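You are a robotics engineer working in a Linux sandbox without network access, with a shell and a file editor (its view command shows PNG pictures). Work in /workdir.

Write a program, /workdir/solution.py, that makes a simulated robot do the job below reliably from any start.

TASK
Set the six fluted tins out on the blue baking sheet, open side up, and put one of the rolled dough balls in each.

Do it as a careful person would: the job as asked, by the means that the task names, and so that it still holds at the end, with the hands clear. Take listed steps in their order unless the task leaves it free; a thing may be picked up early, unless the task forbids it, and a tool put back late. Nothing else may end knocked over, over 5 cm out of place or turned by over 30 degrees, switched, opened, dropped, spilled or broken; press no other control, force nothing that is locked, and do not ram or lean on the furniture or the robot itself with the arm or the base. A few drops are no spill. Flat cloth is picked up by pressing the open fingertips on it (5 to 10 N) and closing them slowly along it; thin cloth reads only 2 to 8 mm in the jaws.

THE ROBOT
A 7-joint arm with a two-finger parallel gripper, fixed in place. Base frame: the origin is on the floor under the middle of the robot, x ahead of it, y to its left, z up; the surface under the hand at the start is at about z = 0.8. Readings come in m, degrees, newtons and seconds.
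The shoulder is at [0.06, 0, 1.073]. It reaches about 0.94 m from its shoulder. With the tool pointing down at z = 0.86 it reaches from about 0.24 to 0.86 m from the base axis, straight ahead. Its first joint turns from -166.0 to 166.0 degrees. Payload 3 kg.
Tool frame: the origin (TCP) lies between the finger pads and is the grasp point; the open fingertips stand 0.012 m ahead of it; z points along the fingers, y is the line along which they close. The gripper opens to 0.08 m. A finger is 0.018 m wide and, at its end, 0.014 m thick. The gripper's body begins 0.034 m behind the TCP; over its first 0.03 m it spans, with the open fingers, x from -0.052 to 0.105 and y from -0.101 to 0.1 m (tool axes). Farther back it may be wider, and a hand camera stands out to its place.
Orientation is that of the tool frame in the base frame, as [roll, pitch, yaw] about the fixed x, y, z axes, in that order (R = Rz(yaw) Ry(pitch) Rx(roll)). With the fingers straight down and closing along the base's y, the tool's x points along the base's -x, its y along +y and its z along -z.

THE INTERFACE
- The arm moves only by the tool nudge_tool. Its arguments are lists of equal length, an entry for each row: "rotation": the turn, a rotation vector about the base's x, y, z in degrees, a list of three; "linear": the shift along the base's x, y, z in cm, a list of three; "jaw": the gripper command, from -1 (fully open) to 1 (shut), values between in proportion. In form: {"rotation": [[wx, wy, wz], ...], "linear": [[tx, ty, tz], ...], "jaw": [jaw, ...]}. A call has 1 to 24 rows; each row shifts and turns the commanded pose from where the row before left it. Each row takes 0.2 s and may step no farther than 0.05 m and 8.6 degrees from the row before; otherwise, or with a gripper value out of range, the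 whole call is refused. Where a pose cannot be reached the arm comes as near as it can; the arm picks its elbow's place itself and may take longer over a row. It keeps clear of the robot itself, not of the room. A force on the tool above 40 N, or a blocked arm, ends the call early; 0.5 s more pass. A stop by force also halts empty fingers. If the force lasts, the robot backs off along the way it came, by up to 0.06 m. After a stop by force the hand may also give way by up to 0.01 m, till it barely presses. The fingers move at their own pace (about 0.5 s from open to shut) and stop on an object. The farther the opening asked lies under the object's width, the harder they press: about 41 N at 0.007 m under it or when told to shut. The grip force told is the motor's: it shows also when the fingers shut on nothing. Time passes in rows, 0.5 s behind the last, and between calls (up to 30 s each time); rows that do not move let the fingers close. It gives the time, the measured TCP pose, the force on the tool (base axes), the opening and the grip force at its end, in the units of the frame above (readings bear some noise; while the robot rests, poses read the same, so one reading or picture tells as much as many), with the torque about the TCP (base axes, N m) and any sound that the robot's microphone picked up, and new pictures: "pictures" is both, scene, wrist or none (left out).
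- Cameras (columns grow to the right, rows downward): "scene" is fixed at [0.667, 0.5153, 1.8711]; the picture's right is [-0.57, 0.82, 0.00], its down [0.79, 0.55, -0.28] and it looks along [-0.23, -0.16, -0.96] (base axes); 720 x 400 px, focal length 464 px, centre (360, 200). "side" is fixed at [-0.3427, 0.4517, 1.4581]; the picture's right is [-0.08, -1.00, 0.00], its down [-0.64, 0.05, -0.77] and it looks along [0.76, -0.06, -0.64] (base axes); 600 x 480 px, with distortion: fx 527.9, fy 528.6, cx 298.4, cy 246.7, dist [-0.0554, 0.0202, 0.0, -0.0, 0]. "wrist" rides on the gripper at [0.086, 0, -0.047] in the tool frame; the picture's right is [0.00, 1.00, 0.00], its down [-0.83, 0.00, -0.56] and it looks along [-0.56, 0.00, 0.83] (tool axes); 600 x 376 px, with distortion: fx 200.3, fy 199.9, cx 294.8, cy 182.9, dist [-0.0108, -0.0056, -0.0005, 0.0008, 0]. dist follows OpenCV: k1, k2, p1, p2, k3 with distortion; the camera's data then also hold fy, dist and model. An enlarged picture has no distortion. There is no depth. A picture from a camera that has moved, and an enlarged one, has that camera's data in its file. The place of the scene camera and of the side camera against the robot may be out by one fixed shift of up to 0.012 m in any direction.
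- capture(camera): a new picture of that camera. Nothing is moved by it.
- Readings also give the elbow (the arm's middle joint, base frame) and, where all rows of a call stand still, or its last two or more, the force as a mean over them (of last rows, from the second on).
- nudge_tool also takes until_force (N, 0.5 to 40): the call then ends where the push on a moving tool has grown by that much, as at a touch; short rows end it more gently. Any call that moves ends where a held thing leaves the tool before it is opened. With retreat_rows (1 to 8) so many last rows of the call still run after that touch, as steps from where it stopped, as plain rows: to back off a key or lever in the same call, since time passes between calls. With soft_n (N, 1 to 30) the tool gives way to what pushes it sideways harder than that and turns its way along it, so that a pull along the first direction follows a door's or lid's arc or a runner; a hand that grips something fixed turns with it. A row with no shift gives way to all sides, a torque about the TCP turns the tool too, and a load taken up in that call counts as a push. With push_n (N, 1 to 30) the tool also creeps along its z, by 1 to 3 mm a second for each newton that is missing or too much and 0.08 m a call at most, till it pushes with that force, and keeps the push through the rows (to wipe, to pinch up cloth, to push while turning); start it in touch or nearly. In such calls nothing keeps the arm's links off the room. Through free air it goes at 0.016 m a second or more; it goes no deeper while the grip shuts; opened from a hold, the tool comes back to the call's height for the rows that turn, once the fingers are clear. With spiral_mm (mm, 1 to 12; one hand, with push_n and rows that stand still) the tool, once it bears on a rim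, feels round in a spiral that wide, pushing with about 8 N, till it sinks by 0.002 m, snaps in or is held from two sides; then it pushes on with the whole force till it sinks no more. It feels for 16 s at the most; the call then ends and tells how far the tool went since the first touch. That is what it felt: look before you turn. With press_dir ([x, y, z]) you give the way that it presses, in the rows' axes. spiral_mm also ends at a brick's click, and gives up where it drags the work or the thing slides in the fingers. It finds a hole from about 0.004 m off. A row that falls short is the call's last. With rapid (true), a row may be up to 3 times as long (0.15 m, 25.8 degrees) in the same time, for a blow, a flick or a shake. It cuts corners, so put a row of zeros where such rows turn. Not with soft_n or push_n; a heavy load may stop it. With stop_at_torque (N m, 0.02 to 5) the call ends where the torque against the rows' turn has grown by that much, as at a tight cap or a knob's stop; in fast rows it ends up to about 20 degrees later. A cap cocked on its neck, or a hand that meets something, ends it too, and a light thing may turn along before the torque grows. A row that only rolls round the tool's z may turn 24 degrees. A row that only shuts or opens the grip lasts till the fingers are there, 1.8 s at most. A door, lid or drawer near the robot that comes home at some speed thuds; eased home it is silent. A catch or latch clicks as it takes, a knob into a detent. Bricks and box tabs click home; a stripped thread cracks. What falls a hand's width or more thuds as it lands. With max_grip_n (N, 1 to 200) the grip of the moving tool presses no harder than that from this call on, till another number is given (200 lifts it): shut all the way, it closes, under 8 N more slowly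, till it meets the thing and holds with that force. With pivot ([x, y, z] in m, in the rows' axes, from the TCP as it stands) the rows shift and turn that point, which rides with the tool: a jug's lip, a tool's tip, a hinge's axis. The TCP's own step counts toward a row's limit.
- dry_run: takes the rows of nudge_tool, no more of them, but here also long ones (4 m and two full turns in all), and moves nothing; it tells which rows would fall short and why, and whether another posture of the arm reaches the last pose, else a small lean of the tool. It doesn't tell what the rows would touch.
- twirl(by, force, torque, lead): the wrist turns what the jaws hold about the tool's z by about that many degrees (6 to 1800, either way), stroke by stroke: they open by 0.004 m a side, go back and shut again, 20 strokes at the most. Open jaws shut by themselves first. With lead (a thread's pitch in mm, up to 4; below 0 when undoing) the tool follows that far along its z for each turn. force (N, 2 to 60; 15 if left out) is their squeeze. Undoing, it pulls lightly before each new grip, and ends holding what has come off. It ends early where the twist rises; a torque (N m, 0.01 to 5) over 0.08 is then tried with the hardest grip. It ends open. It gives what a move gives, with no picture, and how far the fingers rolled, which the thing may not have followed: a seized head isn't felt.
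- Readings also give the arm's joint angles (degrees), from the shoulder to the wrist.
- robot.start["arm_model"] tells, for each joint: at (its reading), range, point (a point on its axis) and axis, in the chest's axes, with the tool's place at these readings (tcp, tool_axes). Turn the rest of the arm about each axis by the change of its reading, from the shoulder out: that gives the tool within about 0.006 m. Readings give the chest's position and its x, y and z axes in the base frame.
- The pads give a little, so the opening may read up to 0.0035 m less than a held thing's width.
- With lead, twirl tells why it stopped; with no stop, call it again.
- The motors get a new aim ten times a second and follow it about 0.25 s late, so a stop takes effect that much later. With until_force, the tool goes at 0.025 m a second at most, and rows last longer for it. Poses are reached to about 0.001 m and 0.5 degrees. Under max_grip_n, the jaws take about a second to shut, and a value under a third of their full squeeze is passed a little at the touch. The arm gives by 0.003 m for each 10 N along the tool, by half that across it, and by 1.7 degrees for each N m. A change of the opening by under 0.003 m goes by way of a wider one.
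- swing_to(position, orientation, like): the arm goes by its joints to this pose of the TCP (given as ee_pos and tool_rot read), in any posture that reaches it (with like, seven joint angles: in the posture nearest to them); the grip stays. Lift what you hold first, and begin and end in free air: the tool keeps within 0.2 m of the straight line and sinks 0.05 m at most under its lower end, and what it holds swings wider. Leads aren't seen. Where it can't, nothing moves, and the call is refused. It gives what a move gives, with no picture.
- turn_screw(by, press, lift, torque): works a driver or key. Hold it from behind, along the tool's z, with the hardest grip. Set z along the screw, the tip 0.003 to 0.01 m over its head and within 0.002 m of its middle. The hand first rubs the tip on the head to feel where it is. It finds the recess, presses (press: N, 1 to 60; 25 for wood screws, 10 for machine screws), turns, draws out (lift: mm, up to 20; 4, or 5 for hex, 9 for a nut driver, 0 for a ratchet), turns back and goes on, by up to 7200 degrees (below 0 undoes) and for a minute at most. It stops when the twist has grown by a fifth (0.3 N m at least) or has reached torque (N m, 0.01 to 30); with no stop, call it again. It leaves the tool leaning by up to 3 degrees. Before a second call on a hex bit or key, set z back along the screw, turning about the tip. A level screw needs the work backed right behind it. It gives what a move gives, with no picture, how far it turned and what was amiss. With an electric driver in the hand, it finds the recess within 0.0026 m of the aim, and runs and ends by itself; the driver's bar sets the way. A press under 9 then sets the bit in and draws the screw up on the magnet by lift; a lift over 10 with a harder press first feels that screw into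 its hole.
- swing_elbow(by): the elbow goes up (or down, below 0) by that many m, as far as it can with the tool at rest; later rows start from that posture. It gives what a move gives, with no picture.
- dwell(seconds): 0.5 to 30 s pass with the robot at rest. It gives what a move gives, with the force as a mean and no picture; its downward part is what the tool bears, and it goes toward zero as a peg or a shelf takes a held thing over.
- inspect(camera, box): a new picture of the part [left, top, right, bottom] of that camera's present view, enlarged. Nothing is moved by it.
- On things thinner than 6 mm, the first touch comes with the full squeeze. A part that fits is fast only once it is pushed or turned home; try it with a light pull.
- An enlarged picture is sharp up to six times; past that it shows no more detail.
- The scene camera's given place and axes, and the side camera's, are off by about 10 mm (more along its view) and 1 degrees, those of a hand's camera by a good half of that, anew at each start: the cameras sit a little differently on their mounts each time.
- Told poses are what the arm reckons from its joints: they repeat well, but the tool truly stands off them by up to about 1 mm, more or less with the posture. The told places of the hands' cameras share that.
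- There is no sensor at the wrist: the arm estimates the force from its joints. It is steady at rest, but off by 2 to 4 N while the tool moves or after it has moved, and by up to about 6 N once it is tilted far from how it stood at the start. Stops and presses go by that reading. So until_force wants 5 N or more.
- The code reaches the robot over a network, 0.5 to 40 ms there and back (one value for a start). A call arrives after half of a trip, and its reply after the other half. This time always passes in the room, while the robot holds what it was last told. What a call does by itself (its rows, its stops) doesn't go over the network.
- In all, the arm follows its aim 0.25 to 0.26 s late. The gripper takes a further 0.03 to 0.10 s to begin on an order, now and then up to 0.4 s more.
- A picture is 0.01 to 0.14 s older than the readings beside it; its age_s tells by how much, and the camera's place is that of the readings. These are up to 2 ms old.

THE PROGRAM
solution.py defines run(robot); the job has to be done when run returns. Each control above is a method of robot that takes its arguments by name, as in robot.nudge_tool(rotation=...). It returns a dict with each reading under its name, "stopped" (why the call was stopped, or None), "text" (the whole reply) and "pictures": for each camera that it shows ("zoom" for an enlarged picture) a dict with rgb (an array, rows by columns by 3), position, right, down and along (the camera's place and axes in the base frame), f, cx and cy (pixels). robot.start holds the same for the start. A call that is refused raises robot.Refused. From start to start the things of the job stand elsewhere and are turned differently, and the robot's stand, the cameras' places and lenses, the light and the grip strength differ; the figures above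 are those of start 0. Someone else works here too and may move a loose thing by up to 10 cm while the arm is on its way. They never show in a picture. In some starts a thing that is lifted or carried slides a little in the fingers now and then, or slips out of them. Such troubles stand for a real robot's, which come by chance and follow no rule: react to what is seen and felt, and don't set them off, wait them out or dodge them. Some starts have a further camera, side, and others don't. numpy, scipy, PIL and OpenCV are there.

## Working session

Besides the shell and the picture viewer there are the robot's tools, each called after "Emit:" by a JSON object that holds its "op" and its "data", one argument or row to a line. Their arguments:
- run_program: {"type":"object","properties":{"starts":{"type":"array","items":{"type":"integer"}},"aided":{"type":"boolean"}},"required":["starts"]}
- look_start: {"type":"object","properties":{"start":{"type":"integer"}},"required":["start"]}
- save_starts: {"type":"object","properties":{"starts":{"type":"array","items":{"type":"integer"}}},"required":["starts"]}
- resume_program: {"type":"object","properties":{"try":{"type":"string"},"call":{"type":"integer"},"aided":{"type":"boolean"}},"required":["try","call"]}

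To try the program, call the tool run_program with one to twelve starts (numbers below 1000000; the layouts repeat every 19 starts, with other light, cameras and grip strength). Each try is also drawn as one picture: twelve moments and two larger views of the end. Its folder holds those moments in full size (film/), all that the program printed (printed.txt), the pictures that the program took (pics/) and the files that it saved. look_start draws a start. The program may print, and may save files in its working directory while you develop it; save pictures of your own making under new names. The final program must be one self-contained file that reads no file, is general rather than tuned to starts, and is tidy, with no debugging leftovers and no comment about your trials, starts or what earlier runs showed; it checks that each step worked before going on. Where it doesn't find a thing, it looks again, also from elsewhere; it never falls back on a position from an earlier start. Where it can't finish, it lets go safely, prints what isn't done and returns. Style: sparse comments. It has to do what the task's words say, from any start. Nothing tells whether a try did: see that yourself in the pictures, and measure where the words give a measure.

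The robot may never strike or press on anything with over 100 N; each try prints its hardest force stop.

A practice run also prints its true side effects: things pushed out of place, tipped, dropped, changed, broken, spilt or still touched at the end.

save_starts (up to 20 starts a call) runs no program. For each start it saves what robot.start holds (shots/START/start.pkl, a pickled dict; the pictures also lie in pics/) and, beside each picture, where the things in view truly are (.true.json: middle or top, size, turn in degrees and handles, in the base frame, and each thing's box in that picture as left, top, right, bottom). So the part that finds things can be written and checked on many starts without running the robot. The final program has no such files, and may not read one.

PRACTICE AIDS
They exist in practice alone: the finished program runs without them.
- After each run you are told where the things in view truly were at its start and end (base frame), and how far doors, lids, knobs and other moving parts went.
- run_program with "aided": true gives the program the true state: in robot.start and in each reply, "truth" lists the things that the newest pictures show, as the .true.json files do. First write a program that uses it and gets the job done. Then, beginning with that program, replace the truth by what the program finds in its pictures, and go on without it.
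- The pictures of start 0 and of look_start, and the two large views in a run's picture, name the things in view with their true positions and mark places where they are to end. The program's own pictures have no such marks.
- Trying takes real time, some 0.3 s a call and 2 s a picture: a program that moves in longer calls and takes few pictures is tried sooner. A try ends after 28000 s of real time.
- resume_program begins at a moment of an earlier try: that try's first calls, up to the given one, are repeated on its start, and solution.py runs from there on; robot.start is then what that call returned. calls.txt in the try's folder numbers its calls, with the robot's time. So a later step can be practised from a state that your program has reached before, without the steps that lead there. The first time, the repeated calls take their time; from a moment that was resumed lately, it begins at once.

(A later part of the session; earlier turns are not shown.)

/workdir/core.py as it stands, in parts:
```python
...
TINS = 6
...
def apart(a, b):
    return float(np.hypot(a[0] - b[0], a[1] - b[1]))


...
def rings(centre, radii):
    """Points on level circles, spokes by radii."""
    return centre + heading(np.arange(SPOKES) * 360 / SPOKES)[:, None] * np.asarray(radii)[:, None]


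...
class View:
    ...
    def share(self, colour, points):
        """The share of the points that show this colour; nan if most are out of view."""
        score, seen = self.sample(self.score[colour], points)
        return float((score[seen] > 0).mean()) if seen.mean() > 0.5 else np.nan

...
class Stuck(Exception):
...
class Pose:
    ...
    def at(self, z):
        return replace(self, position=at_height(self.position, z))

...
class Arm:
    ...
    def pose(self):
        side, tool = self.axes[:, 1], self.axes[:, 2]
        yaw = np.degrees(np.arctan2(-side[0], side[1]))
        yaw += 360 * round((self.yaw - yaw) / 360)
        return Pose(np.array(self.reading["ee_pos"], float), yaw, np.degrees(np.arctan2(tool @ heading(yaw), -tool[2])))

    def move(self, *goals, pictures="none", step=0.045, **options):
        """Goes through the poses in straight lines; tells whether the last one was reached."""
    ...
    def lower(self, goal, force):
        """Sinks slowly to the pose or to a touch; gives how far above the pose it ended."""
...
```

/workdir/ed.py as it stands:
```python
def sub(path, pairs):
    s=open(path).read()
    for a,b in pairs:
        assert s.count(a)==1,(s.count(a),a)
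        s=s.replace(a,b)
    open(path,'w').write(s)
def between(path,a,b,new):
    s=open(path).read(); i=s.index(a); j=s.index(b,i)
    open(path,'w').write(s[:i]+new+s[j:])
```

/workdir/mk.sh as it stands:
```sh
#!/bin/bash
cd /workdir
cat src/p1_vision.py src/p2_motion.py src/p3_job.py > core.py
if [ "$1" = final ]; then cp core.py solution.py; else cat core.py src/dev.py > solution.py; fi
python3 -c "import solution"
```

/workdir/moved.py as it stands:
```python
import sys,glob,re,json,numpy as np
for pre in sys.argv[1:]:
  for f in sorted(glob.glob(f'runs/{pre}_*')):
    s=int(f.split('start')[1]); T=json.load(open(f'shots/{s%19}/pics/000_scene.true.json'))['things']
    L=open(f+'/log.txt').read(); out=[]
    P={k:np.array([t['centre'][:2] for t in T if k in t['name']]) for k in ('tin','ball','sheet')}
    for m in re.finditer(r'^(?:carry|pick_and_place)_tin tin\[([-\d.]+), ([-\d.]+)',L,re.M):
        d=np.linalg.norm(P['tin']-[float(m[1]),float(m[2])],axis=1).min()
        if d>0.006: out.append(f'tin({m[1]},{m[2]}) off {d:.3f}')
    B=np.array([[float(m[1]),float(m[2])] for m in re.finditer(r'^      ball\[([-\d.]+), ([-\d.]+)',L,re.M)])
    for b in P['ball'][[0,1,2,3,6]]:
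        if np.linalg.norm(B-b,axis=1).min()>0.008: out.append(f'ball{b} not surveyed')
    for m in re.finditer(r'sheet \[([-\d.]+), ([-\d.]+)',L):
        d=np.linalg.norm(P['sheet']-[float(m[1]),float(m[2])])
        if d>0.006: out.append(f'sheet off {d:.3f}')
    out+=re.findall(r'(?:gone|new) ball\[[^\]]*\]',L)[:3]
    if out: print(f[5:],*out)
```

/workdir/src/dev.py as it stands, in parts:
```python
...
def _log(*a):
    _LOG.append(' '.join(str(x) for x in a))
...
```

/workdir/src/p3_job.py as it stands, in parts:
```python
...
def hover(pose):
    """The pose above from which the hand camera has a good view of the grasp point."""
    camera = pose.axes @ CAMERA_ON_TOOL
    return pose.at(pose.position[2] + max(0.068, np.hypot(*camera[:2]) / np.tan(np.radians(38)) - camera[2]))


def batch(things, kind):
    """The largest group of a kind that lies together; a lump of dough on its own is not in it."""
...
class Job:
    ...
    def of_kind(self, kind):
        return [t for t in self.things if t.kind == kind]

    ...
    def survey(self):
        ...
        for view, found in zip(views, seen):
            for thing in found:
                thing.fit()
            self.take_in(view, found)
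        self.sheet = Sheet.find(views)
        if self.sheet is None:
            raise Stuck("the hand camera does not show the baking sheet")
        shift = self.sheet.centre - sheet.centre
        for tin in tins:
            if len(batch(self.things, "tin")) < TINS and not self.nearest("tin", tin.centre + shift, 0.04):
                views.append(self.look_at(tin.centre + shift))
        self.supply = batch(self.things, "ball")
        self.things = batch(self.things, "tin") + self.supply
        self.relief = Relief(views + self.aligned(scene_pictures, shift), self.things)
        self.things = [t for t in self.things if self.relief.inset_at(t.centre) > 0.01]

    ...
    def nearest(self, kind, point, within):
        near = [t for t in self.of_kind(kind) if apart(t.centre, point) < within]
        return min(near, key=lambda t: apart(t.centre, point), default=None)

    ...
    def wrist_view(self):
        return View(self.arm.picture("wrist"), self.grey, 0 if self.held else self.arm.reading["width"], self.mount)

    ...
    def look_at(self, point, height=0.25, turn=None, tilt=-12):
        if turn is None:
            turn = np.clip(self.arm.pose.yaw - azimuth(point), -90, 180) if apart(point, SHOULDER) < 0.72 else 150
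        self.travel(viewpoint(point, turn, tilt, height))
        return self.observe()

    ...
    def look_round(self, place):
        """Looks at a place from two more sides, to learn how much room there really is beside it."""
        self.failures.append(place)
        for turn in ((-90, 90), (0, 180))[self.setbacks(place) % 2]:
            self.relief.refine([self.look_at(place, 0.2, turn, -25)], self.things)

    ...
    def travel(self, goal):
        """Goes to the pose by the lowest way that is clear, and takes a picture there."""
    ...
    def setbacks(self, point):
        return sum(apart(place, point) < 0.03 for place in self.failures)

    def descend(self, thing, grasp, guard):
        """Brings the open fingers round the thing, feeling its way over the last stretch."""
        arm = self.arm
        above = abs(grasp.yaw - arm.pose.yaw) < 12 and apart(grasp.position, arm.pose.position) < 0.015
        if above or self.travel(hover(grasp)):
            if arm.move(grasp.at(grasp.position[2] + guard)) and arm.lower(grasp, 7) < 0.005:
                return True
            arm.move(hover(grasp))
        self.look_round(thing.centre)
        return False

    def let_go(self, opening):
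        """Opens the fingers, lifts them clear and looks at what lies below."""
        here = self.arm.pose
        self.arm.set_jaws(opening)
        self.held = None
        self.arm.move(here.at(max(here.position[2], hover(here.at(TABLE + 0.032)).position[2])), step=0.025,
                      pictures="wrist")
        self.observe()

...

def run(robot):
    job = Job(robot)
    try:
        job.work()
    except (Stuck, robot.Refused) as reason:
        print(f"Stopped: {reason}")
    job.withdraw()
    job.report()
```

```bash
cd /workdir && python3 moved.py 012 013 018; echo; grep -n "^move_tin\|^carry_tin\|  new tin\|gone\|^look\|^search\|^descend" runs/013_start59/log.txt | cut -c1-110 | head -40;  sed -n 112,128p runs/013_start59/log.txt | cut -c1-170; echo; grep -n "^move_tin\|^carry_tin\|  new tin\|gone\|^look\|^search\|      tin" runs/012_start71/log.txt | cut -c1-110 | head -24
```

```text
012_start67 tin(0.66,0.4823) off 0.058
012_start71 tin(0.6023,0.4907) off 0.055
012_start72 tin(0.6144,0.4301) off 0.023
013_start59 tin(0.4209,-0.6416) off 0.071
013_start70 tin(0.7096,0.0965) off 0.320
018_start100 new ball[0.2941, 0.5484, 0.8173]
018_start104 new ball[0.4937, 0.4955, 0.8173] new ball[0.4359, 0.5506, 0.8173]

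10:look_at [0.4975, -0.6486, 0.8268]
13:     new tin[0.4916, -0.6475, 0.8293] r=0.0318 lean=1 n=1
32:move_tin [6]
37:descend tin[0.3014, -0.5842, 0.8308] r=0.0317 lean=1 n=6 pose[0.3014, -0.5842, 0.8268] yaw=-143 rel=-75 til
40:carry_tin tin[0.3014, -0.5842, 0.8308] r=0.0317 lean=1 n=6 pose[0.3014, -0.5842, 0.8268] yaw=-143 rel=-75 t
52:     new tin[-0.0145, -0.6584, 0.8255] r=0.0317 lean=3 n=1
53:move_tin [5]
57:descend tin[0.2387, -0.6521, 0.8274] r=0.0318 lean=12 n=6 pose[0.2387, -0.6521, 0.8234] yaw=-110 rel=-35 ti
60:carry_tin tin[0.2387, -0.6521, 0.8274] r=0.0318 lean=12 n=6 pose[0.2387, -0.6521, 0.8234] yaw=-110 rel=-35 
72:     new tin[0.0475, -0.7316, 0.8259] r=0.0317 lean=1 n=1
73:move_tin [4]
77:descend tin[0.4134, -0.7178, 0.8307] r=0.0315 lean=1 n=4 pose[0.4134, -0.7178, 0.8267] yaw=76 rel=140 tilt=
80:carry_tin tin[0.4134, -0.7178, 0.8307] r=0.0315 lean=1 n=4 pose[0.4134, -0.7178, 0.8267] yaw=76 rel=140 til
92:     new tin[0.1256, -0.8067, 0.8268] r=0.0317 lean=1 n=1
93:move_tin [3]
97:descend tin[0.3603, -0.5257, 0.8306] r=0.0316 lean=1 n=6 pose[0.3603, -0.5257, 0.8266] yaw=65 rel=125 tilt=
100:carry_tin tin[0.3603, -0.5257, 0.8306] r=0.0316 lean=1 n=6 pose[0.3603, -0.5257, 0.8266] yaw=65 rel=125 ti
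112:     new tin[0.0559, -0.5913, 0.8271] r=0.0317 lean=1 n=1
113:move_tin [2]
116:descend tin[0.4916, -0.6475, 0.8304] r=0.0317 lean=1 n=2 pose[0.4916, -0.6475, 0.8264] yaw=59 rel=115 tilt
121:look_round tin[0.4916, -0.6475, 0.8304] r=0.0317 lean=1 n=2
122:look_at [0.4916, -0.6475, 0.8304] 0.2000  
125:     gone tin[0.4916, -0.6475, 0.8304] r=0.0317 lean=1 n=2
126:look_at [0.4916, -0.6475, 0.8304] 0.2000  
129:     new tin[0.4202, -0.6417, 0.8284] r=0.0317 lean=1 n=1
130:move_tin [2]
134:descend tin[0.4209, -0.6416, 0.8302] r=0.0316 lean=1 n=2 pose[0.4209, -0.6416, 0.8262] yaw=99 rel=160 tilt
137:carry_tin tin[0.4209, -0.6416, 0.8302] r=0.0316 lean=1 n=2 pose[0.4209, -0.6416, 0.8262] yaw=99 rel=160 ti
149:     new tin[0.1256, -0.6654, 0.8261] r=0.0317 lean=2 n=1
150:move_tin [1]
154:descend tin[0.2238, -0.5023, 0.8229] r=0.0318 lean=0 n=6 pose[0.2238, -0.5023, 0.8249] yaw=-132 rel=-60 ti
157:carry_tin tin[0.2238, -0.5023, 0.8229] r=0.0318 lean=0 n=6 pose[0.2238, -0.5023, 0.8249] yaw=-132 rel=-60 
169:     new tin[0.196, -0.738, 0.8266] r=0.0317 lean=1 n=1
174:descend ball[0.4281, -0.4942, 0.8177] r=0.0284 lean=0 n=6 pose[0.4281, -0.4942, 0.816] yaw=57 rel=110 tilt
192:descend ball[0.4788, -0.4348, 0.8172] r=0.0293 lean=0 n=6 pose[0.4788, -0.4348, 0.816] yaw=-86 rel=-40 til
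211:descend ball[0.4387, -0.3783, 0.8144] r=0.0249 lean=0 n=6 pose[0.4387, -0.3783, 0.816] yaw=-140 rel=-95 ti
230:descend ball[0.5212, -0.3587, 0.8163] r=0.0274 lean=0 n=6 pose[0.5212, -0.3587, 0.816] yaw=-128 rel=-90 ti
248:descend ball[0.4802, -0.2913, 0.8156] r=0.0274 lean=0 n=5 pose[0.4802, -0.2913, 0.816] yaw=35 rel=70 tilt=
266:descend ball[0.587, -0.3557, 0.8152] r=0.0263 lean=0 n=6 pose[0.587, -0.3557, 0.816] yaw=96 rel=130 tilt=0
282:look_at [0.0909, -0.6983, 0.804] 0.3600 
     new tin[0.0559, -0.5913, 0.8271] r=0.0317 lean=1 n=1
move_tin [2]
  #55 t=116.6 rows=13 [0.4925, -0.6484, 0.8942] w=0.0772 ff=0.0 F [-1.0, -1.3, -1.2] j7=-112 {'pictures': 'wrist'}  
observe
descend tin[0.4916, -0.6475, 0.8304] r=0.0317 lean=1 n=2 pose[0.4916, -0.6475, 0.8264] yaw=59 rel=115 tilt=0 L=0.691 0.0350
  #56 t=117.6 rows=1 [0.4907, -0.6481, 0.8609] w=0.0772 ff=0.1 F [0.2, -1.6, -2.7] j7=-112 {}  
  #57 t=119.4 rows=7 [0.4917, -0.6467, 0.8433] w=0.0769 ff=0.0 F [-0.7, -1.2, 1.6] j7=-111 {'until_force': 7} stopped in row 6: the force on the tool changed by as much a
  #58 t=120.5 rows=4 [0.4916, -0.6466, 0.8429] w=0.0772 ff=0.1 F [-1.2, 0.2, 2.0] j7=-111 {'until_force': 7} stopped in row 3: the force on the tool changed by as much as
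  #59 t=121.4 rows=2 [0.4911, -0.6474, 0.8936] w=0.0772 ff=0.1 F [-0.9, -1.2, -0.4] j7=-112 {}  
look_round tin[0.4916, -0.6475, 0.8304] r=0.0317 lean=1 n=2
look_at [0.4916, -0.6475, 0.8304] 0.2000  
  #60 t=124.9 rows=15 [0.4287, -0.5534, 0.9218] w=0.0772 ff=0.0 F [-0.5, -1.2, -2.1] j7=-4 {'pictures': 'wrist'}  
observe
     gone tin[0.4916, -0.6475, 0.8304] r=0.0317 lean=1 n=2
look_at [0.4916, -0.6475, 0.8304] 0.2000  
  #61 t=131.4 rows=23 [0.4452, -0.5758, 0.9215] w=0.0772 ff=0.0 F [-1.7, -0.7, -1.1] j7=-161 {'pictures': 'wrist'}  
observe

10:      tin[0.5892, 0.3603, 0.83] r=0.0316 lean=1 n=5
11:      tin[0.5276, 0.4313, 0.83] r=0.0316 lean=1 n=5
12:      tin[0.6342, 0.4457, 0.8302] r=0.0314 lean=2 n=5
13:      tin[0.501, 0.2904, 0.822] r=0.0316 lean=1 n=3
14:      tin[0.7045, 0.3651, 0.822] r=0.0316 lean=1 n=5
15:      tin[0.6611, 0.5473, 0.8287] r=0.0316 lean=2 n=2
29:move_tin [6]
44:     new tin[0.6603, 0.0597, 0.8235] r=0.0316 lean=7 n=1
45:move_tin [5]
55:     new tin[0.6025, 0.4905, 0.8282] r=0.0317 lean=1 n=1
56:search [3] 
57:move_tin [5]
72:     new tin[0.7357, 0.13, 0.8251] r=0.0317 lean=1 n=1
73:move_tin [4]
88:     new tin[0.5952, 0.131, 0.826] r=0.0317 lean=1 n=1
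89:move_tin [3]
104:     new tin[0.8084, 0.2007, 0.8244] r=0.0316 lean=2 n=1
105:move_tin [2]
120:     new tin[0.7429, 0.2697, 0.8257] r=0.0317 lean=1 n=1
121:move_tin [1]
122:look_at [0.501, 0.2904, 0.822] 0.2000
125:move_tin [1]
126:look_at [0.5012, 0.2902, 0.8222] 0.2000
129:move_tin [1]
```

```bash
cd /workdir && grep -n "^move_tin\|^carry_tin\|  new tin\|gone\|^look\|^search\|left the\|^measure" runs/013_start70/log.txt | cut -c1-120 | head -40; sed -n 44,57p runs/012_start71/log.txt | cut -c1-170
```

```text
34:move_tin [6]
40:carry_tin tin[0.5951, 0.3958, 0.8299] r=0.0316 lean=1 n=6 pose[0.5951, 0.3958, 0.8259] yaw=-54 rel=-90 tilt=0 L=0.579
52:     new tin[0.709, 0.0977, 0.8236] r=0.0316 lean=10 n=1
53:move_tin [6]
57:look_at [0.7088, 0.0974, 0.8236] 0.2200
61:move_tin [6]
68:carry_tin tin[0.7096, 0.0965, 0.8235] r=0.0319 lean=8 n=4 pose[0.7096, 0.0965, 0.823] yaw=-47 rel=-55 tilt=0 L=0.570 
80:     new tin[0.7101, 0.0974, 0.8247] r=0.0316 lean=3 n=1
81:move_tin [5]
87:carry_tin tin[0.6953, 0.4438, 0.8305] r=0.0316 lean=2 n=6 pose[0.6953, 0.4438, 0.8265] yaw=-10 rel=-45 tilt=0 L=0.688
99:     new tin[0.7788, 0.1734, 0.8248] r=0.0316 lean=2 n=1
100:move_tin [4]
106:carry_tin tin[0.6291, 0.5106, 0.8303] r=0.0316 lean=1 n=6 pose[0.6291, 0.5106, 0.8263] yaw=-13 rel=-55 tilt=0 L=0.67
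118:     new tin[0.6381, 0.1628, 0.8255] r=0.0317 lean=2 n=1
119:move_tin [3]
126:carry_tin tin[0.6913, 0.5553, 0.8307] r=0.0316 lean=1 n=6 pose[0.6913, 0.5553, 0.8267] yaw=196 rel=155 tilt=-20 L=0.
138:     new tin[0.8456, 0.2476, 0.8269] r=0.0317 lean=1 n=1
139:move_tin [2]
146:carry_tin tin[0.567, 0.631, 0.8226] r=0.0317 lean=1 n=4 pose[0.567, 0.631, 0.8186] yaw=226 rel=175 tilt=-10 L=0.689 
158:     new tin[0.7068, 0.2367, 0.8269] r=0.0317 lean=1 n=1
159:move_tin [1]
165:carry_tin tin[0.7575, 0.5055, 0.8308] r=0.0315 lean=2 n=6 pose[0.7575, 0.5055, 0.8268] yaw=206 rel=170 tilt=-25 L=0.
177:     new tin[0.7758, 0.3123, 0.8272] r=0.0317 lean=1 n=1
292:measure_sheet
293:look_at [0.7422, 0.2041, 0.804] 0.3600 
     new tin[0.6603, 0.0597, 0.8235] r=0.0316 lean=7 n=1
move_tin [5]
  #18 t=55.0 rows=9 [0.6344, 0.4459, 0.8942] w=0.0771 ff=0.0 F [0.0, 0.0, 0.5] j7=78 {'pictures': 'wrist'}  
observe
pick_and_place_tin tin[0.6344, 0.446, 0.8303] r=0.0314 lean=1 n=6 pose[0.6344, 0.446, 0.8263] yaw=-52 rel=-90 tilt=0 L=0.640 [0.6057, 0.416, 0.8266]
  #19 t=56.3 rows=1 [0.6345, 0.4458, 0.8613] w=0.0771 ff=0.0 F [-0.7, -1.1, 0.9] j7=77 {}  
  #20 t=58.4 rows=8 [0.6345, 0.4459, 0.8264] w=0.0771 ff=0.1 F [-0.5, 0.0, 1.6] j7=77 {'until_force': 7}  
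  #21 t=63.9 rows=1 [0.6345, 0.4459, 0.8265] w=0.0000 ff=3.7 F [-0.8, 0.1, 1.0] j7=77 {'max_grip_n': 15}  
  #22 t=65.1 rows=1 [0.6345, 0.4459, 0.8265] w=0.0771 ff=0.1 F [-0.7, 0.1, 0.9] j7=77 {'max_grip_n': 200}  
  #23 t=66.1 rows=2 [0.6346, 0.446, 0.8947] w=0.0771 ff=0.0 F [-1.1, -0.6, 0.6] j7=78 {'pictures': 'wrist'}  
observe
     new tin[0.6025, 0.4905, 0.8282] r=0.0317 lean=1 n=1
search [3] 
move_tin [5]
```

```bash
cd /workdir && python3 - <<'E'
from ed import *
between('src/p3_job.py','    def descend(self','    def let_go','''    def has_left(self, thing):
        ground = self.wrist_view().share("ground", rings(thing.centre, [0.01, 0.019]))
        return ground > 0.25 and self.setbacks(thing.centre) < 2

    def descend(self, thing, grasp, guard):
        """Brings the open fingers round the thing: a last look from just above it, then feeling its way."""
        arm = self.arm
        above = abs(grasp.yaw - arm.pose.yaw) < 12 and apart(grasp.position, arm.pose.position) < 0.015
        if above or self.travel(hover(grasp)):
            near = arm.move(grasp.at(grasp.position[2] + guard), pictures="wrist")
            if near and not self.has_left(thing) and arm.lower(grasp, 7) < 0.005:
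                return True
            arm.move(hover(grasp))
        self.look_round(thing.centre)
        return False

''')
sub('src/p3_job.py',[
('''        for tin in tins:
            if len(batch(self.things, "tin")) < TINS and not self.nearest("tin", tin.centre + shift, 0.04):
                views.append(self.look_at(tin.centre + shift))
        self.supply = batch(self.things, "ball")
''','''        for thing in tins + balls:
            if len(batch(self.things, thing.kind)) < TINS and not self.nearest(thing.kind, thing.centre + shift, 0.04):
                views.append(self.look_at(thing.centre + shift))
        self.supply = batch(self.things, "ball")
        if not (self.supply and self.of_kind("tin")):
            raise Stuck("the hand camera does not show the tins and the dough balls")
'''),
])
sub('src/dev.py',[
('''def run(robot):
    spy''','''_left = Job.has_left
def _has_left(self, thing):
    _log('SHARE', thing.kind, '%.2f' % self.wrist_view().share("ground", rings(thing.centre, [0.01, 0.019])), 'tilt %.0f' % self.arm.pose.tilt)
    return _left(self, thing)
Job.has_left = _has_left
def run(robot):
    spy''')])
E
./mk.sh
```

```text
(no output)
```

Emit:
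{"op": "run_program", "data": {
  "starts": [59,71,114,116,118,121,123,125,127,129,131,134]
}}

```text
start 59: the program ran to its end; ended at 316 s after 161 calls; force stops 0; side effects: none; picture: runs/020_start59/film.png
truly, at the start (base frame, m): blue baking sheet middle [0.091, -0.699, 0.804], turned -137.0 degrees; fluted tin middle [0.361, -0.525, 0.82], turned -136.0 degrees; fluted tin middle [0.238, -0.653, 0.816], turned 136.0 degrees; fluted tin middle [0.302, -0.584, 0.82], turned 50.0 degrees; fluted tin middle [0.225, -0.502, 0.812], turned 132.0 degrees; fluted tin middle [0.492, -0.647, 0.82], turned -69.0 degrees; fluted tin middle [0.414, -0.717, 0.82], turned -136.0 degrees; dough ball middle [0.588, -0.354, 0.818]; dough ball middle [0.521, -0.358, 0.819]; dough ball middle [0.481, -0.434, 0.82]; dough ball middle [0.43, -0.493, 0.82]; dough ball middle [0.64, -0.246, 0.819]; dough ball middle [0.56, -0.29, 0.82]; dough ball middle [0.439, -0.378, 0.817]; dough ball middle [0.635, -0.174, 0.819]; dough ball middle [0.557, -0.212, 0.82]
truly, at the end (base frame, m): blue baking sheet middle [0.091, -0.699, 0.804], turned -137.0 degrees; fluted tin middle [0.057, -0.592, 0.816], turned -136.0 degrees; fluted tin middle [0.049, -0.731, 0.816], turned 121.0 degrees; fluted tin middle [-0.013, -0.658, 0.816], turned 52.0 degrees; fluted tin middle [0.197, -0.739, 0.816], turned 173.0 degrees; fluted tin middle [0.127, -0.665, 0.816], turned -68.0 degrees; fluted tin middle [0.126, -0.805, 0.816], turned -152.0 degrees; dough ball middle [0.127, -0.665, 0.828]; dough ball middle [0.196, -0.739, 0.828]; dough ball middle [0.049, -0.731, 0.832]; dough ball middle [0.127, -0.806, 0.83]; dough ball middle [0.64, -0.246, 0.819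]; dough ball middle [0.56, -0.29, 0.82]; dough ball middle [-0.012, -0.659, 0.826]; dough ball middle [0.635, -0.174, 0.819]; dough ball middle [0.557, -0.212, 0.82]
calls 161 tin 6/6 ball 6/6 looks 2 real 1363s

start 71: the program ran to its end; ended at 311 s after 160 calls; force stops 0; side effects: none; picture: runs/020_start71/film.png
truly, at the start (base frame, m): blue baking sheet middle [0.701, 0.163, 0.804], turned -47.0 degrees; fluted tin middle [0.527, 0.431, 0.82], turned -49.0 degrees; fluted tin middle [0.589, 0.36, 0.82], turned -49.0 degrees; fluted tin middle [0.704, 0.365, 0.812], turned -43.0 degrees; fluted tin middle [0.5, 0.29, 0.812], turned -57.0 degrees; fluted tin middle [0.66, 0.547, 0.82], turned -49.0 degrees; fluted tin middle [0.634, 0.446, 0.82], turned -111.0 degrees; dough ball middle [0.355, 0.658, 0.818]; dough ball middle [0.358, 0.592, 0.819]; dough ball middle [0.434, 0.551, 0.82]; dough ball middle [0.493, 0.5, 0.82]; dough ball middle [0.246, 0.711, 0.819]; dough ball middle [0.29, 0.63, 0.82]; dough ball middle [0.378, 0.51, 0.817]; dough ball middle [0.174, 0.705, 0.819]; dough ball middle [0.212, 0.628, 0.82]
truly, at the end (base frame, m): blue baking sheet middle [0.701, 0.164, 0.804], turned -47.0 degrees; fluted tin middle [0.594, 0.129, 0.816], turned -48.0 degrees; fluted tin middle [0.66, 0.061, 0.816], turned -43.0 degrees; fluted tin middle [0.808, 0.199, 0.816], turned -57.0 degrees; fluted tin middle [0.743, 0.269, 0.816], turned -15.0 degrees; fluted tin middle [0.668, 0.2, 0.816], turned -134.0 degrees; fluted tin middle [0.734, 0.13, 0.816], turned -113.0 degrees; dough ball middle [0.667, 0.2, 0.827]; dough ball middle [0.743, 0.268, 0.829]; dough ball middle [0.66, 0.061, 0.832]; dough ball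 middle [0.808, 0.2, 0.831]; dough ball middle [0.246, 0.711, 0.819]; dough ball middle [0.29, 0.63, 0.82]; dough ball middle [0.735, 0.13, 0.826]; dough ball middle [0.174, 0.705, 0.819]; dough ball middle [0.212, 0.628, 0.82]
calls 160 tin 6/7 ball 6/6 looks 3 real 1362s

start 114: the program ran to its end; ended at 316 s after 166 calls; force stops 0; side effects: none; picture: runs/020_start114/film.png
truly, at the start (base frame, m): blue baking sheet middle [0.672, 0.191, 0.804], turned -45.0 degrees; fluted tin middle [0.544, 0.628, 0.812], turned -129.0 degrees; fluted tin middle [0.604, 0.336, 0.816], turned 158.0 degrees; fluted tin middle [0.509, 0.422, 0.82], turned 163.0 degrees; fluted tin middle [0.625, 0.443, 0.82], turned -45.0 degrees; fluted tin middle [0.621, 0.572, 0.82], turned -45.0 degrees; fluted tin middle [0.698, 0.506, 0.82], turned 134.0 degrees; dough ball middle [0.319, 0.694, 0.818]; dough ball middle [0.323, 0.627, 0.819]; dough ball middle [0.399, 0.587, 0.82]; dough ball middle [0.458, 0.536, 0.82]; dough ball middle [0.21, 0.747, 0.819]; dough ball middle [0.255, 0.666, 0.82]; dough ball middle [0.342, 0.545, 0.817]; dough ball middle [0.138, 0.741, 0.819]; dough ball middle [0.176, 0.663, 0.82]
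truly, at the end (base frame, m): blue baking sheet middle [0.672, 0.191, 0.804], turned -45.0 degrees; fluted tin middle [0.711, 0.299, 0.816], turned -125.0 degrees; fluted tin middle [0.633, 0.09, 0.816], turned 135.0 degrees; fluted tin middle [0.565, 0.155, 0.816], turned 177.0 degrees; fluted tin middle [0.704, 0.16, 0.816], turned -64.0 degrees; fluted tin middle [0.637, 0.227, 0.816], turned -46.0 degrees; fluted tin middle [0.776, 0.236, 0.816], turned 86.0 degrees; dough ball middle [0.637, 0.227, 0.829]; dough ball middle [0.565, 0.155, 0.828]; dough ball middle [0.633, 0.089, 0.833]; dough ball middle [0.777, 0.236, 0.833]; dough ball middle [0.21, 0.747, 0.819]; dough ball middle [0.255, 0.666, 0.82]; dough ball middle [0.704, 0.16, 0.826]; dough ball middle [0.138, 0.741, 0.819]; dough ball middle [0.176, 0.663, 0.82]
calls 166 tin 6/7 ball 6/6 looks 3 real 1344s

start 116: the program ran to its end; ended at 319 s after 163 calls; force stops 0; side effects: none; picture: runs/020_start116/film.png
truly, at the start (base frame, m): blue baking sheet middle [0.091, -0.699, 0.804], turned -137.0 degrees; fluted tin middle [0.361, -0.525, 0.82], turned -136.0 degrees; fluted tin middle [0.238, -0.653, 0.816], turned 136.0 degrees; fluted tin middle [0.302, -0.584, 0.82], turned 50.0 degrees; fluted tin middle [0.224, -0.502, 0.812], turned 132.0 degrees; fluted tin middle [0.492, -0.647, 0.82], turned -69.0 degrees; fluted tin middle [0.414, -0.717, 0.82], turned -136.0 degrees; dough ball middle [0.588, -0.355, 0.818]; dough ball middle [0.521, -0.358, 0.819]; dough ball middle [0.481, -0.434, 0.82]; dough ball middle [0.43, -0.493, 0.82]; dough ball middle [0.64, -0.246, 0.819]; dough ball middle [0.56, -0.29, 0.82]; dough ball middle [0.439, -0.378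, 0.817]; dough ball middle [0.635, -0.174, 0.819]; dough ball middle [0.557, -0.212, 0.82]
truly, at the end (base frame, m): blue baking sheet middle [0.091, -0.699, 0.804], turned -137.0 degrees; fluted tin middle [0.057, -0.592, 0.816], turned -137.0 degrees; fluted tin middle [-0.019, -0.655, 0.816], turned 116.0 degrees; fluted tin middle [0.057, -0.733, 0.816], turned 52.0 degrees; fluted tin middle [0.197, -0.74, 0.816], turned 124.0 degrees; fluted tin middle [0.127, -0.667, 0.816], turned -68.0 degrees; fluted tin middle [0.126, -0.806, 0.816], turned -110.0 degrees; dough ball middle [0.127, -0.667, 0.828]; dough ball middle [0.056, -0.592, 0.829]; dough ball middle [-0.02, -0.655, 0.832]; dough ball middle [0.126, -0.806, 0.833]; dough ball middle [0.64, -0.246, 0.819]; dough ball middle [0.56, -0.29, 0.82]; dough ball middle [0.057, -0.733, 0.826]; dough ball middle [0.635, -0.174, 0.819]; dough ball middle [0.557, -0.212, 0.82]
calls 163 tin 6/7 ball 6/6 looks 3 real 1355s

start 118: the program ran to its end; ended at 302 s after 162 calls; force stops 0; side effects: none; picture: runs/020_start118/film.png
truly, at the start (base frame, m): blue baking sheet middle [0.72, 0.18, 0.804], turned -44.0 degrees; fluted tin middle [0.565, 0.468, 0.82], turned -48.0 degrees; fluted tin middle [0.508, 0.367, 0.812], turned -50.0 degrees; fluted tin middle [0.63, 0.527, 0.82], turned -48.0 degrees; fluted tin middle [0.693, 0.458, 0.82], turned -48.0 degrees; fluted tin middle [0.681, 0.608, 0.82], turned 50.0 degrees; fluted tin middle [0.758, 0.517, 0.82], turned -48.0 degrees; dough ball middle [0.39, 0.694, 0.818]; dough ball middle [0.393, 0.627, 0.819]; dough ball middle [0.469, 0.587, 0.82]; dough ball middle [0.529, 0.536, 0.82]; dough ball middle [0.281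, 0.747, 0.819]; dough ball middle [0.325, 0.666, 0.82]; dough ball middle [0.413, 0.545, 0.817]; dough ball middle [0.209, 0.741, 0.819]; dough ball middle [0.247, 0.663, 0.82]
truly, at the end (base frame, m): blue baking sheet middle [0.72, 0.18, 0.804], turned -44.0 degrees; fluted tin middle [0.755, 0.146, 0.816], turned -74.0 degrees; fluted tin middle [0.824, 0.219, 0.816], turned 51.0 degrees; fluted tin middle [0.616, 0.14, 0.816], turned -58.0 degrees; fluted tin middle [0.685, 0.073, 0.816], turned -79.0 degrees; fluted tin middle [0.761, 0.288, 0.816], turned -62.0 degrees; fluted tin middle [0.687, 0.213, 0.816], turned -131.0 degrees; dough ball middle [0.686, 0.213, 0.829]; dough ball middle [0.76, 0.288, 0.829]; dough ball middle [0.823, 0.219, 0.833]; dough ball middle [0.684, 0.072, 0.833]; dough ball middle [0.281, 0.747, 0.819]; dough ball middle [0.325, 0.666, 0.82]; dough ball middle [0.756, 0.146, 0.827]; dough ball middle [0.209, 0.741, 0.819]; dough ball middle [0.247, 0.663, 0.82]
calls 162 tin 6/6 ball 6/6 looks 1 real 1289s

start 121: the program ran to its end; ended at 304 s after 167 calls; force stops 0; side effects: none; picture: runs/020_start121/film.png
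truly, at the start (base frame, m): blue baking sheet middle [0.666, 0.126, 0.804], turned -43.0 degrees; fluted tin middle [0.323, 0.324, 0.812], turned 121.0 degrees; fluted tin middle [0.593, 0.26, 0.816], turned -71.0 degrees; fluted tin middle [0.588, 0.464, 0.82], turned -13.0 degrees; fluted tin middle [0.622, 0.375, 0.82], turned -46.0 degrees; fluted tin middle [0.537, 0.353, 0.82], turned 135.0 degrees; fluted tin middle [0.685, 0.435, 0.82], turned -46.0 degrees; dough ball middle [0.319, 0.623, 0.818]; dough ball middle [0.323, 0.557, 0.819]; dough ball middle [0.399, 0.516, 0.82]; dough ball middle [0.458, 0.465, 0.82]; dough ball middle [0.211, 0.676, 0.819]; dough ball middle [0.255, 0.595, 0.82]; dough ball middle [0.343, 0.474, 0.817]; dough ball middle [0.139, 0.67, 0.819]; dough ball middle [0.176, 0.592, 0.82]
truly, at the end (base frame, m): blue baking sheet middle [0.666, 0.126, 0.804], turned -43.0 degrees; fluted tin middle [0.561, 0.084, 0.816], turned 149.0 degrees; fluted tin middle [0.633, 0.02, 0.816], turned -93.0 degrees; fluted tin middle [0.701, 0.233, 0.816], turned 13.0 degrees; fluted tin middle [0.772, 0.171, 0.816], turned -127.0 degrees; fluted tin middle [0.702, 0.094, 0.816], turned 137.0 degrees; fluted tin middle [0.632, 0.158, 0.816], turned -26.0 degrees; dough ball middle [0.632, 0.159, 0.827]; dough ball middle [0.701, 0.232, 0.829]; dough ball middle [0.771, 0.171, 0.833]; dough ball middle [0.633, 0.02, 0.832]; dough ball middle [0.211, 0.676, 0.819]; dough ball middle [0.255, 0.595, 0.82]; dough ball middle [0.702, 0.093, 0.826]; dough ball middle [0.139, 0.67, 0.819]; dough ball middle [0.176, 0.592, 0.82]
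calls 167 tin 7/7 ball 6/6 looks 1 real 1359s

start 123: the program ran to its end; ended at 300 s after 158 calls; force stops 0; side effects: none; picture: runs/020_start123/film.png
truly, at the start (base frame, m): blue baking sheet middle [0.707, 0.156, 0.804], turned -45.0 degrees; fluted tin middle [0.495, 0.374, 0.816], turned 74.0 degrees; fluted tin middle [0.614, 0.318, 0.82], turned -67.0 degrees; fluted tin middle [0.629, 0.506, 0.82], turned 134.0 degrees; fluted tin middle [0.527, 0.59, 0.812], turned 144.0 degrees; fluted tin middle [0.67, 0.583, 0.818], turned -43.0 degrees; fluted tin middle [0.723, 0.47, 0.82], turned -45.0 degrees; dough ball middle [0.355, 0.658, 0.818]; dough ball middle [0.358, 0.592, 0.819]; dough ball middle [0.434, 0.551, 0.82]; dough ball middle [0.493, 0.5, 0.82]; dough ball middle [0.246, 0.711, 0.819]; dough ball middle [0.29, 0.63, 0.82]; dough ball middle [0.378, 0.51, 0.817]; dough ball middle [0.174, 0.705, 0.819]; dough ball middle [0.212, 0.628, 0.82]
truly, at the end (base frame, m): blue baking sheet middle [0.707, 0.156, 0.804], turned -45.0 degrees; fluted tin middle [0.674, 0.192, 0.816], turned 49.0 degrees; fluted tin middle [0.671, 0.053, 0.816], turned -122.0 degrees; fluted tin middle [0.741, 0.122, 0.816], turned 149.0 degrees; fluted tin middle [0.811, 0.195, 0.816], turned 53.0 degrees; fluted tin middle [0.744, 0.263, 0.816], turned -140.0 degrees; fluted tin middle [0.603, 0.118, 0.816], turned -59.0 degrees; dough ball middle [0.673, 0.192, 0.829]; dough ball middle [0.744, 0.262, 0.829]; dough ball middle [0.671, 0.053, 0.831]; dough ball middle [0.811, 0.195, 0.833]; dough ball middle [0.246, 0.711, 0.819]; dough ball middle [0.29, 0.63, 0.82]; dough ball middle [0.741, 0.123, 0.826]; dough ball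 middle [0.174, 0.705, 0.819]; dough ball middle [0.212, 0.628, 0.82]
calls 158 tin 6/6 ball 6/6 looks 1 real 1298s

start 125: the program ran to its end; ended at 308 s after 166 calls; force stops 0; side effects: none; picture: runs/020_start125/film.png
truly, at the start (base frame, m): blue baking sheet middle [0.61, -0.29, 0.804], turned -90.0 degrees; fluted tin middle [0.522, 0.091, 0.812], turned 80.0 degrees; fluted tin middle [0.671, -0.043, 0.82], turned 75.0 degrees; fluted tin middle [0.755, 0.015, 0.82], turned -90.0 degrees; fluted tin middle [0.755, -0.079, 0.82], turned -90.0 degrees; fluted tin middle [0.843, 0.063, 0.818], turned -12.0 degrees; fluted tin middle [0.843, -0.079, 0.82], turned -90.0 degrees; dough ball middle [0.716, 0.315, 0.818]; dough ball middle [0.672, 0.265, 0.819]; dough ball middle [0.697, 0.183, 0.82]; dough ball middle [0.703, 0.105, 0.82]; dough ball middle [0.677, 0.429, 0.819]; dough ball middle [0.651, 0.341, 0.82]; dough ball middle [0.628, 0.193, 0.817]; dough ball middle [0.622, 0.476, 0.819]; dough ball middle [0.593, 0.394, 0.82]
truly, at the end (base frame, m): blue baking sheet middle [0.61, -0.29, 0.804], turned -90.0 degrees; fluted tin middle [0.508, -0.243, 0.816], turned 101.0 degrees; fluted tin middle [0.509, -0.338, 0.816], turned 78.0 degrees; fluted tin middle [0.711, -0.243, 0.816], turned -85.0 degrees; fluted tin middle [0.609, -0.337, 0.816], turned -121.0 degrees; fluted tin middle [0.605, -0.246, 0.816], turned -26.0 degrees; fluted tin middle [0.709, -0.336, 0.816], turned -120.0 degrees; dough ball middle [0.605, -0.246, 0.827]; dough ball middle [0.71, -0.244, 0.829]; dough ball middle [0.51, -0.338, 0.833]; dough ball middle [0.708, -0.336, 0.832]; dough ball middle [0.677, 0.429, 0.819]; dough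 ball middle [0.651, 0.341, 0.82]; dough ball middle [0.609, -0.338, 0.827]; dough ball middle [0.622, 0.476, 0.819]; dough ball middle [0.593, 0.394, 0.82]
calls 166 tin 7/8 ball 6/6 looks 2 real 1326s

start 127: the program ran to its end; ended at 307 s after 164 calls; force stops 0; side effects: none; picture: runs/020_start127/film.png
truly, at the start (base frame, m): blue baking sheet middle [0.742, 0.202, 0.804], turned -43.0 degrees; fluted tin middle [0.567, 0.63, 0.812], turned 35.0 degrees; fluted tin middle [0.595, 0.395, 0.82], turned 70.0 degrees; fluted tin middle [0.629, 0.509, 0.82], turned -45.0 degrees; fluted tin middle [0.696, 0.443, 0.82], turned -45.0 degrees; fluted tin middle [0.692, 0.554, 0.82], turned -134.0 degrees; fluted tin middle [0.758, 0.505, 0.82], turned -45.0 degrees; dough ball middle [0.39, 0.694, 0.818]; dough ball middle [0.393, 0.627, 0.819]; dough ball middle [0.47, 0.587, 0.82]; dough ball middle [0.529, 0.536, 0.82]; dough ball middle [0.281, 0.746, 0.819]; dough ball middle [0.326, 0.666, 0.82]; dough ball middle [0.413, 0.545, 0.817]; dough ball middle [0.209, 0.741, 0.819]; dough ball middle [0.247, 0.663, 0.82]
truly, at the end (base frame, m): blue baking sheet middle [0.742, 0.202, 0.804], turned -43.0 degrees; fluted tin middle [0.706, 0.233, 0.816], turned -8.0 degrees; fluted tin middle [0.71, 0.097, 0.816], turned 72.0 degrees; fluted tin middle [0.641, 0.165, 0.816], turned -50.0 degrees; fluted tin middle [0.778, 0.171, 0.816], turned -72.0 degrees; fluted tin middle [0.846, 0.247, 0.816], turned -158.0 degrees; fluted tin middle [0.776, 0.311, 0.816], turned -104.0 degrees; dough ball middle [0.705, 0.233, 0.829]; dough ball middle [0.64, 0.164, 0.829]; dough ball middle [0.847, 0.248, 0.833]; dough ball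 middle [0.71, 0.096, 0.833]; dough ball middle [0.281, 0.746, 0.819]; dough ball middle [0.326, 0.666, 0.82]; dough ball middle [0.779, 0.172, 0.827]; dough ball middle [0.209, 0.741, 0.819]; dough ball middle [0.247, 0.663, 0.82]
calls 164 tin 6/6 ball 6/6 looks 1 real 1316s

start 129: the program ran to its end; ended at 303 s after 155 calls; force stops 0; side effects: none; picture: runs/020_start129/film.png
truly, at the start (base frame, m): blue baking sheet middle [0.543, 0.076, 0.804], turned -44.0 degrees; fluted tin middle [0.219, 0.273, 0.812], turned 37.0 degrees; fluted tin middle [0.453, 0.244, 0.82], turned -133.0 degrees; fluted tin middle [0.409, 0.516, 0.812], turned 170.0 degrees; fluted tin middle [0.519, 0.337, 0.82], turned -45.0 degrees; fluted tin middle [0.524, 0.494, 0.82], turned 43.0 degrees; fluted tin middle [0.595, 0.417, 0.82], turned 95.0 degrees; dough ball middle [0.213, 0.588, 0.818]; dough ball middle [0.217, 0.521, 0.819]; dough ball middle [0.293, 0.481, 0.82]; dough ball middle [0.352, 0.43, 0.82]; dough ball middle [0.104, 0.64, 0.819]; dough ball middle [0.149, 0.56, 0.82]; dough ball middle [0.236, 0.439, 0.817]; dough ball middle [0.032, 0.635, 0.819]; dough ball middle [0.07, 0.557, 0.82]
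truly, at the end (base frame, m): blue baking sheet middle [0.543, 0.076, 0.804], turned -44.0 degrees; fluted tin middle [0.439, 0.037, 0.816], turned 49.0 degrees; fluted tin middle [0.509, 0.111, 0.816], turned -71.0 degrees; fluted tin middle [0.58, 0.183, 0.816], turned 168.0 degrees; fluted tin middle [0.507, -0.03, 0.816], turned -46.0 degrees; fluted tin middle [0.648, 0.116, 0.816], turned 43.0 degrees; fluted tin middle [0.578, 0.045, 0.816], turned 97.0 degrees; dough ball middle [0.508, 0.11, 0.828]; dough ball middle [0.439, 0.036, 0.829]; dough ball middle [0.649, 0.116, 0.831]; dough ball middle [0.507, -0.03, 0.832]; dough ball middle [0.104, 0.64, 0.819]; dough ball middle [0.149, 0.56, 0.82]; dough ball middle [0.579, 0.045, 0.826]; dough ball middle [0.032, 0.635, 0.819]; dough ball middle [0.07, 0.557, 0.82]
calls 155 tin 6/6 ball 6/6 looks 1 real 1353s

start 131: the program ran to its end; ended at 297 s after 156 calls; force stops 0; side effects: none; picture: runs/020_start131/film.png
truly, at the start (base frame, m): blue baking sheet middle [0.52, 0.193, 0.804], turned -44.0 degrees; fluted tin middle [0.237, 0.476, 0.812], turned -74.0 degrees; fluted tin middle [0.417, 0.377, 0.82], turned -45.0 degrees; fluted tin middle [0.39, 0.568, 0.816], turned -152.0 degrees; fluted tin middle [0.46, 0.46, 0.82], turned -89.0 degrees; fluted tin middle [0.469, 0.633, 0.818], turned -9.0 degrees; fluted tin middle [0.568, 0.536, 0.818], turned 32.0 degrees; dough ball middle [0.178, 0.694, 0.818]; dough ball middle [0.181, 0.627, 0.819]; dough ball middle [0.257, 0.587, 0.82]; dough ball middle [0.316, 0.536, 0.82]; dough ball middle [0.069, 0.746, 0.819]; dough ball middle [0.113, 0.666, 0.82]; dough ball middle [0.201, 0.545, 0.817]; dough ball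 middle [-0.003, 0.741, 0.819]; dough ball middle [0.035, 0.663, 0.82]
truly, at the end (base frame, m): blue baking sheet middle [0.52, 0.193, 0.804], turned -44.0 degrees; fluted tin middle [0.415, 0.152, 0.816], turned -45.0 degrees; fluted tin middle [0.482, 0.086, 0.816], turned -119.0 degrees; fluted tin middle [0.626, 0.231, 0.816], turned -170.0 degrees; fluted tin middle [0.552, 0.158, 0.816], turned -102.0 degrees; fluted tin middle [0.56, 0.298, 0.816], turned -97.0 degrees; fluted tin middle [0.49, 0.221, 0.816], turned 161.0 degrees; dough ball middle [0.49, 0.22, 0.828]; dough ball middle [0.415, 0.152, 0.828]; dough ball middle [0.482, 0.087, 0.832]; dough ball middle [0.626, 0.231, 0.832]; dough ball middle [0.069, 0.746, 0.819]; dough ball middle [0.113, 0.666, 0.82]; dough ball middle [0.552, 0.157, 0.827]; dough ball middle [-0.003, 0.741, 0.819]; dough ball middle [0.035, 0.663, 0.82]
calls 156 tin 6/6 ball 6/6 looks 1 real 1283s

start 134: the program ran to its end; ended at 305 s after 158 calls; force stops 0; side effects: none; picture: runs/020_start134/film.png
truly, at the start (base frame, m): blue baking sheet middle [0.636, 0.085, 0.804], turned -45.0 degrees; fluted tin middle [0.415, 0.296, 0.812], turned -87.0 degrees; fluted tin middle [0.573, 0.277, 0.82], turned -74.0 degrees; fluted tin middle [0.519, 0.394, 0.82], turned 68.0 degrees; fluted tin middle [0.612, 0.362, 0.82], turned -46.0 degrees; fluted tin middle [0.609, 0.49, 0.82], turned -46.0 degrees; fluted tin middle [0.675, 0.423, 0.82], turned -46.0 degrees; dough ball middle [0.284, 0.588, 0.818]; dough ball middle [0.287, 0.521, 0.819]; dough ball middle [0.363, 0.481, 0.82]; dough ball middle [0.423, 0.43, 0.82]; dough ball middle [0.175, 0.64, 0.819]; dough ball middle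 [0.219, 0.56, 0.82]; dough ball middle [0.307, 0.439, 0.817]; dough ball middle [0.103, 0.635, 0.819]; dough ball middle [0.141, 0.557, 0.82]
truly, at the end (base frame, m): blue baking sheet middle [0.636, 0.085, 0.804], turned -45.0 degrees; fluted tin middle [0.674, 0.19, 0.816], turned -110.0 degrees; fluted tin middle [0.599, -0.021, 0.816], turned -119.0 degrees; fluted tin middle [0.531, 0.047, 0.816], turned 68.0 degrees; fluted tin middle [0.67, 0.052, 0.816], turned -74.0 degrees; fluted tin middle [0.602, 0.119, 0.816], turned -45.0 degrees; fluted tin middle [0.742, 0.122, 0.816], turned -65.0 degrees; dough ball middle [0.601, 0.119, 0.827]; dough ball middle [0.673, 0.19, 0.828]; dough ball middle [0.6, -0.021, 0.832]; dough ball middle [0.742, 0.122, 0.832]; dough ball middle [0.175, 0.64, 0.819]; dough ball middle [0.219, 0.56, 0.82]; dough ball middle [0.67, 0.051, 0.826]; dough ball middle [0.103, 0.635, 0.819]; dough ball middle [0.141, 0.557, 0.82]
calls 158 tin 6/6 ball 6/6 looks 1 real 1324s
```

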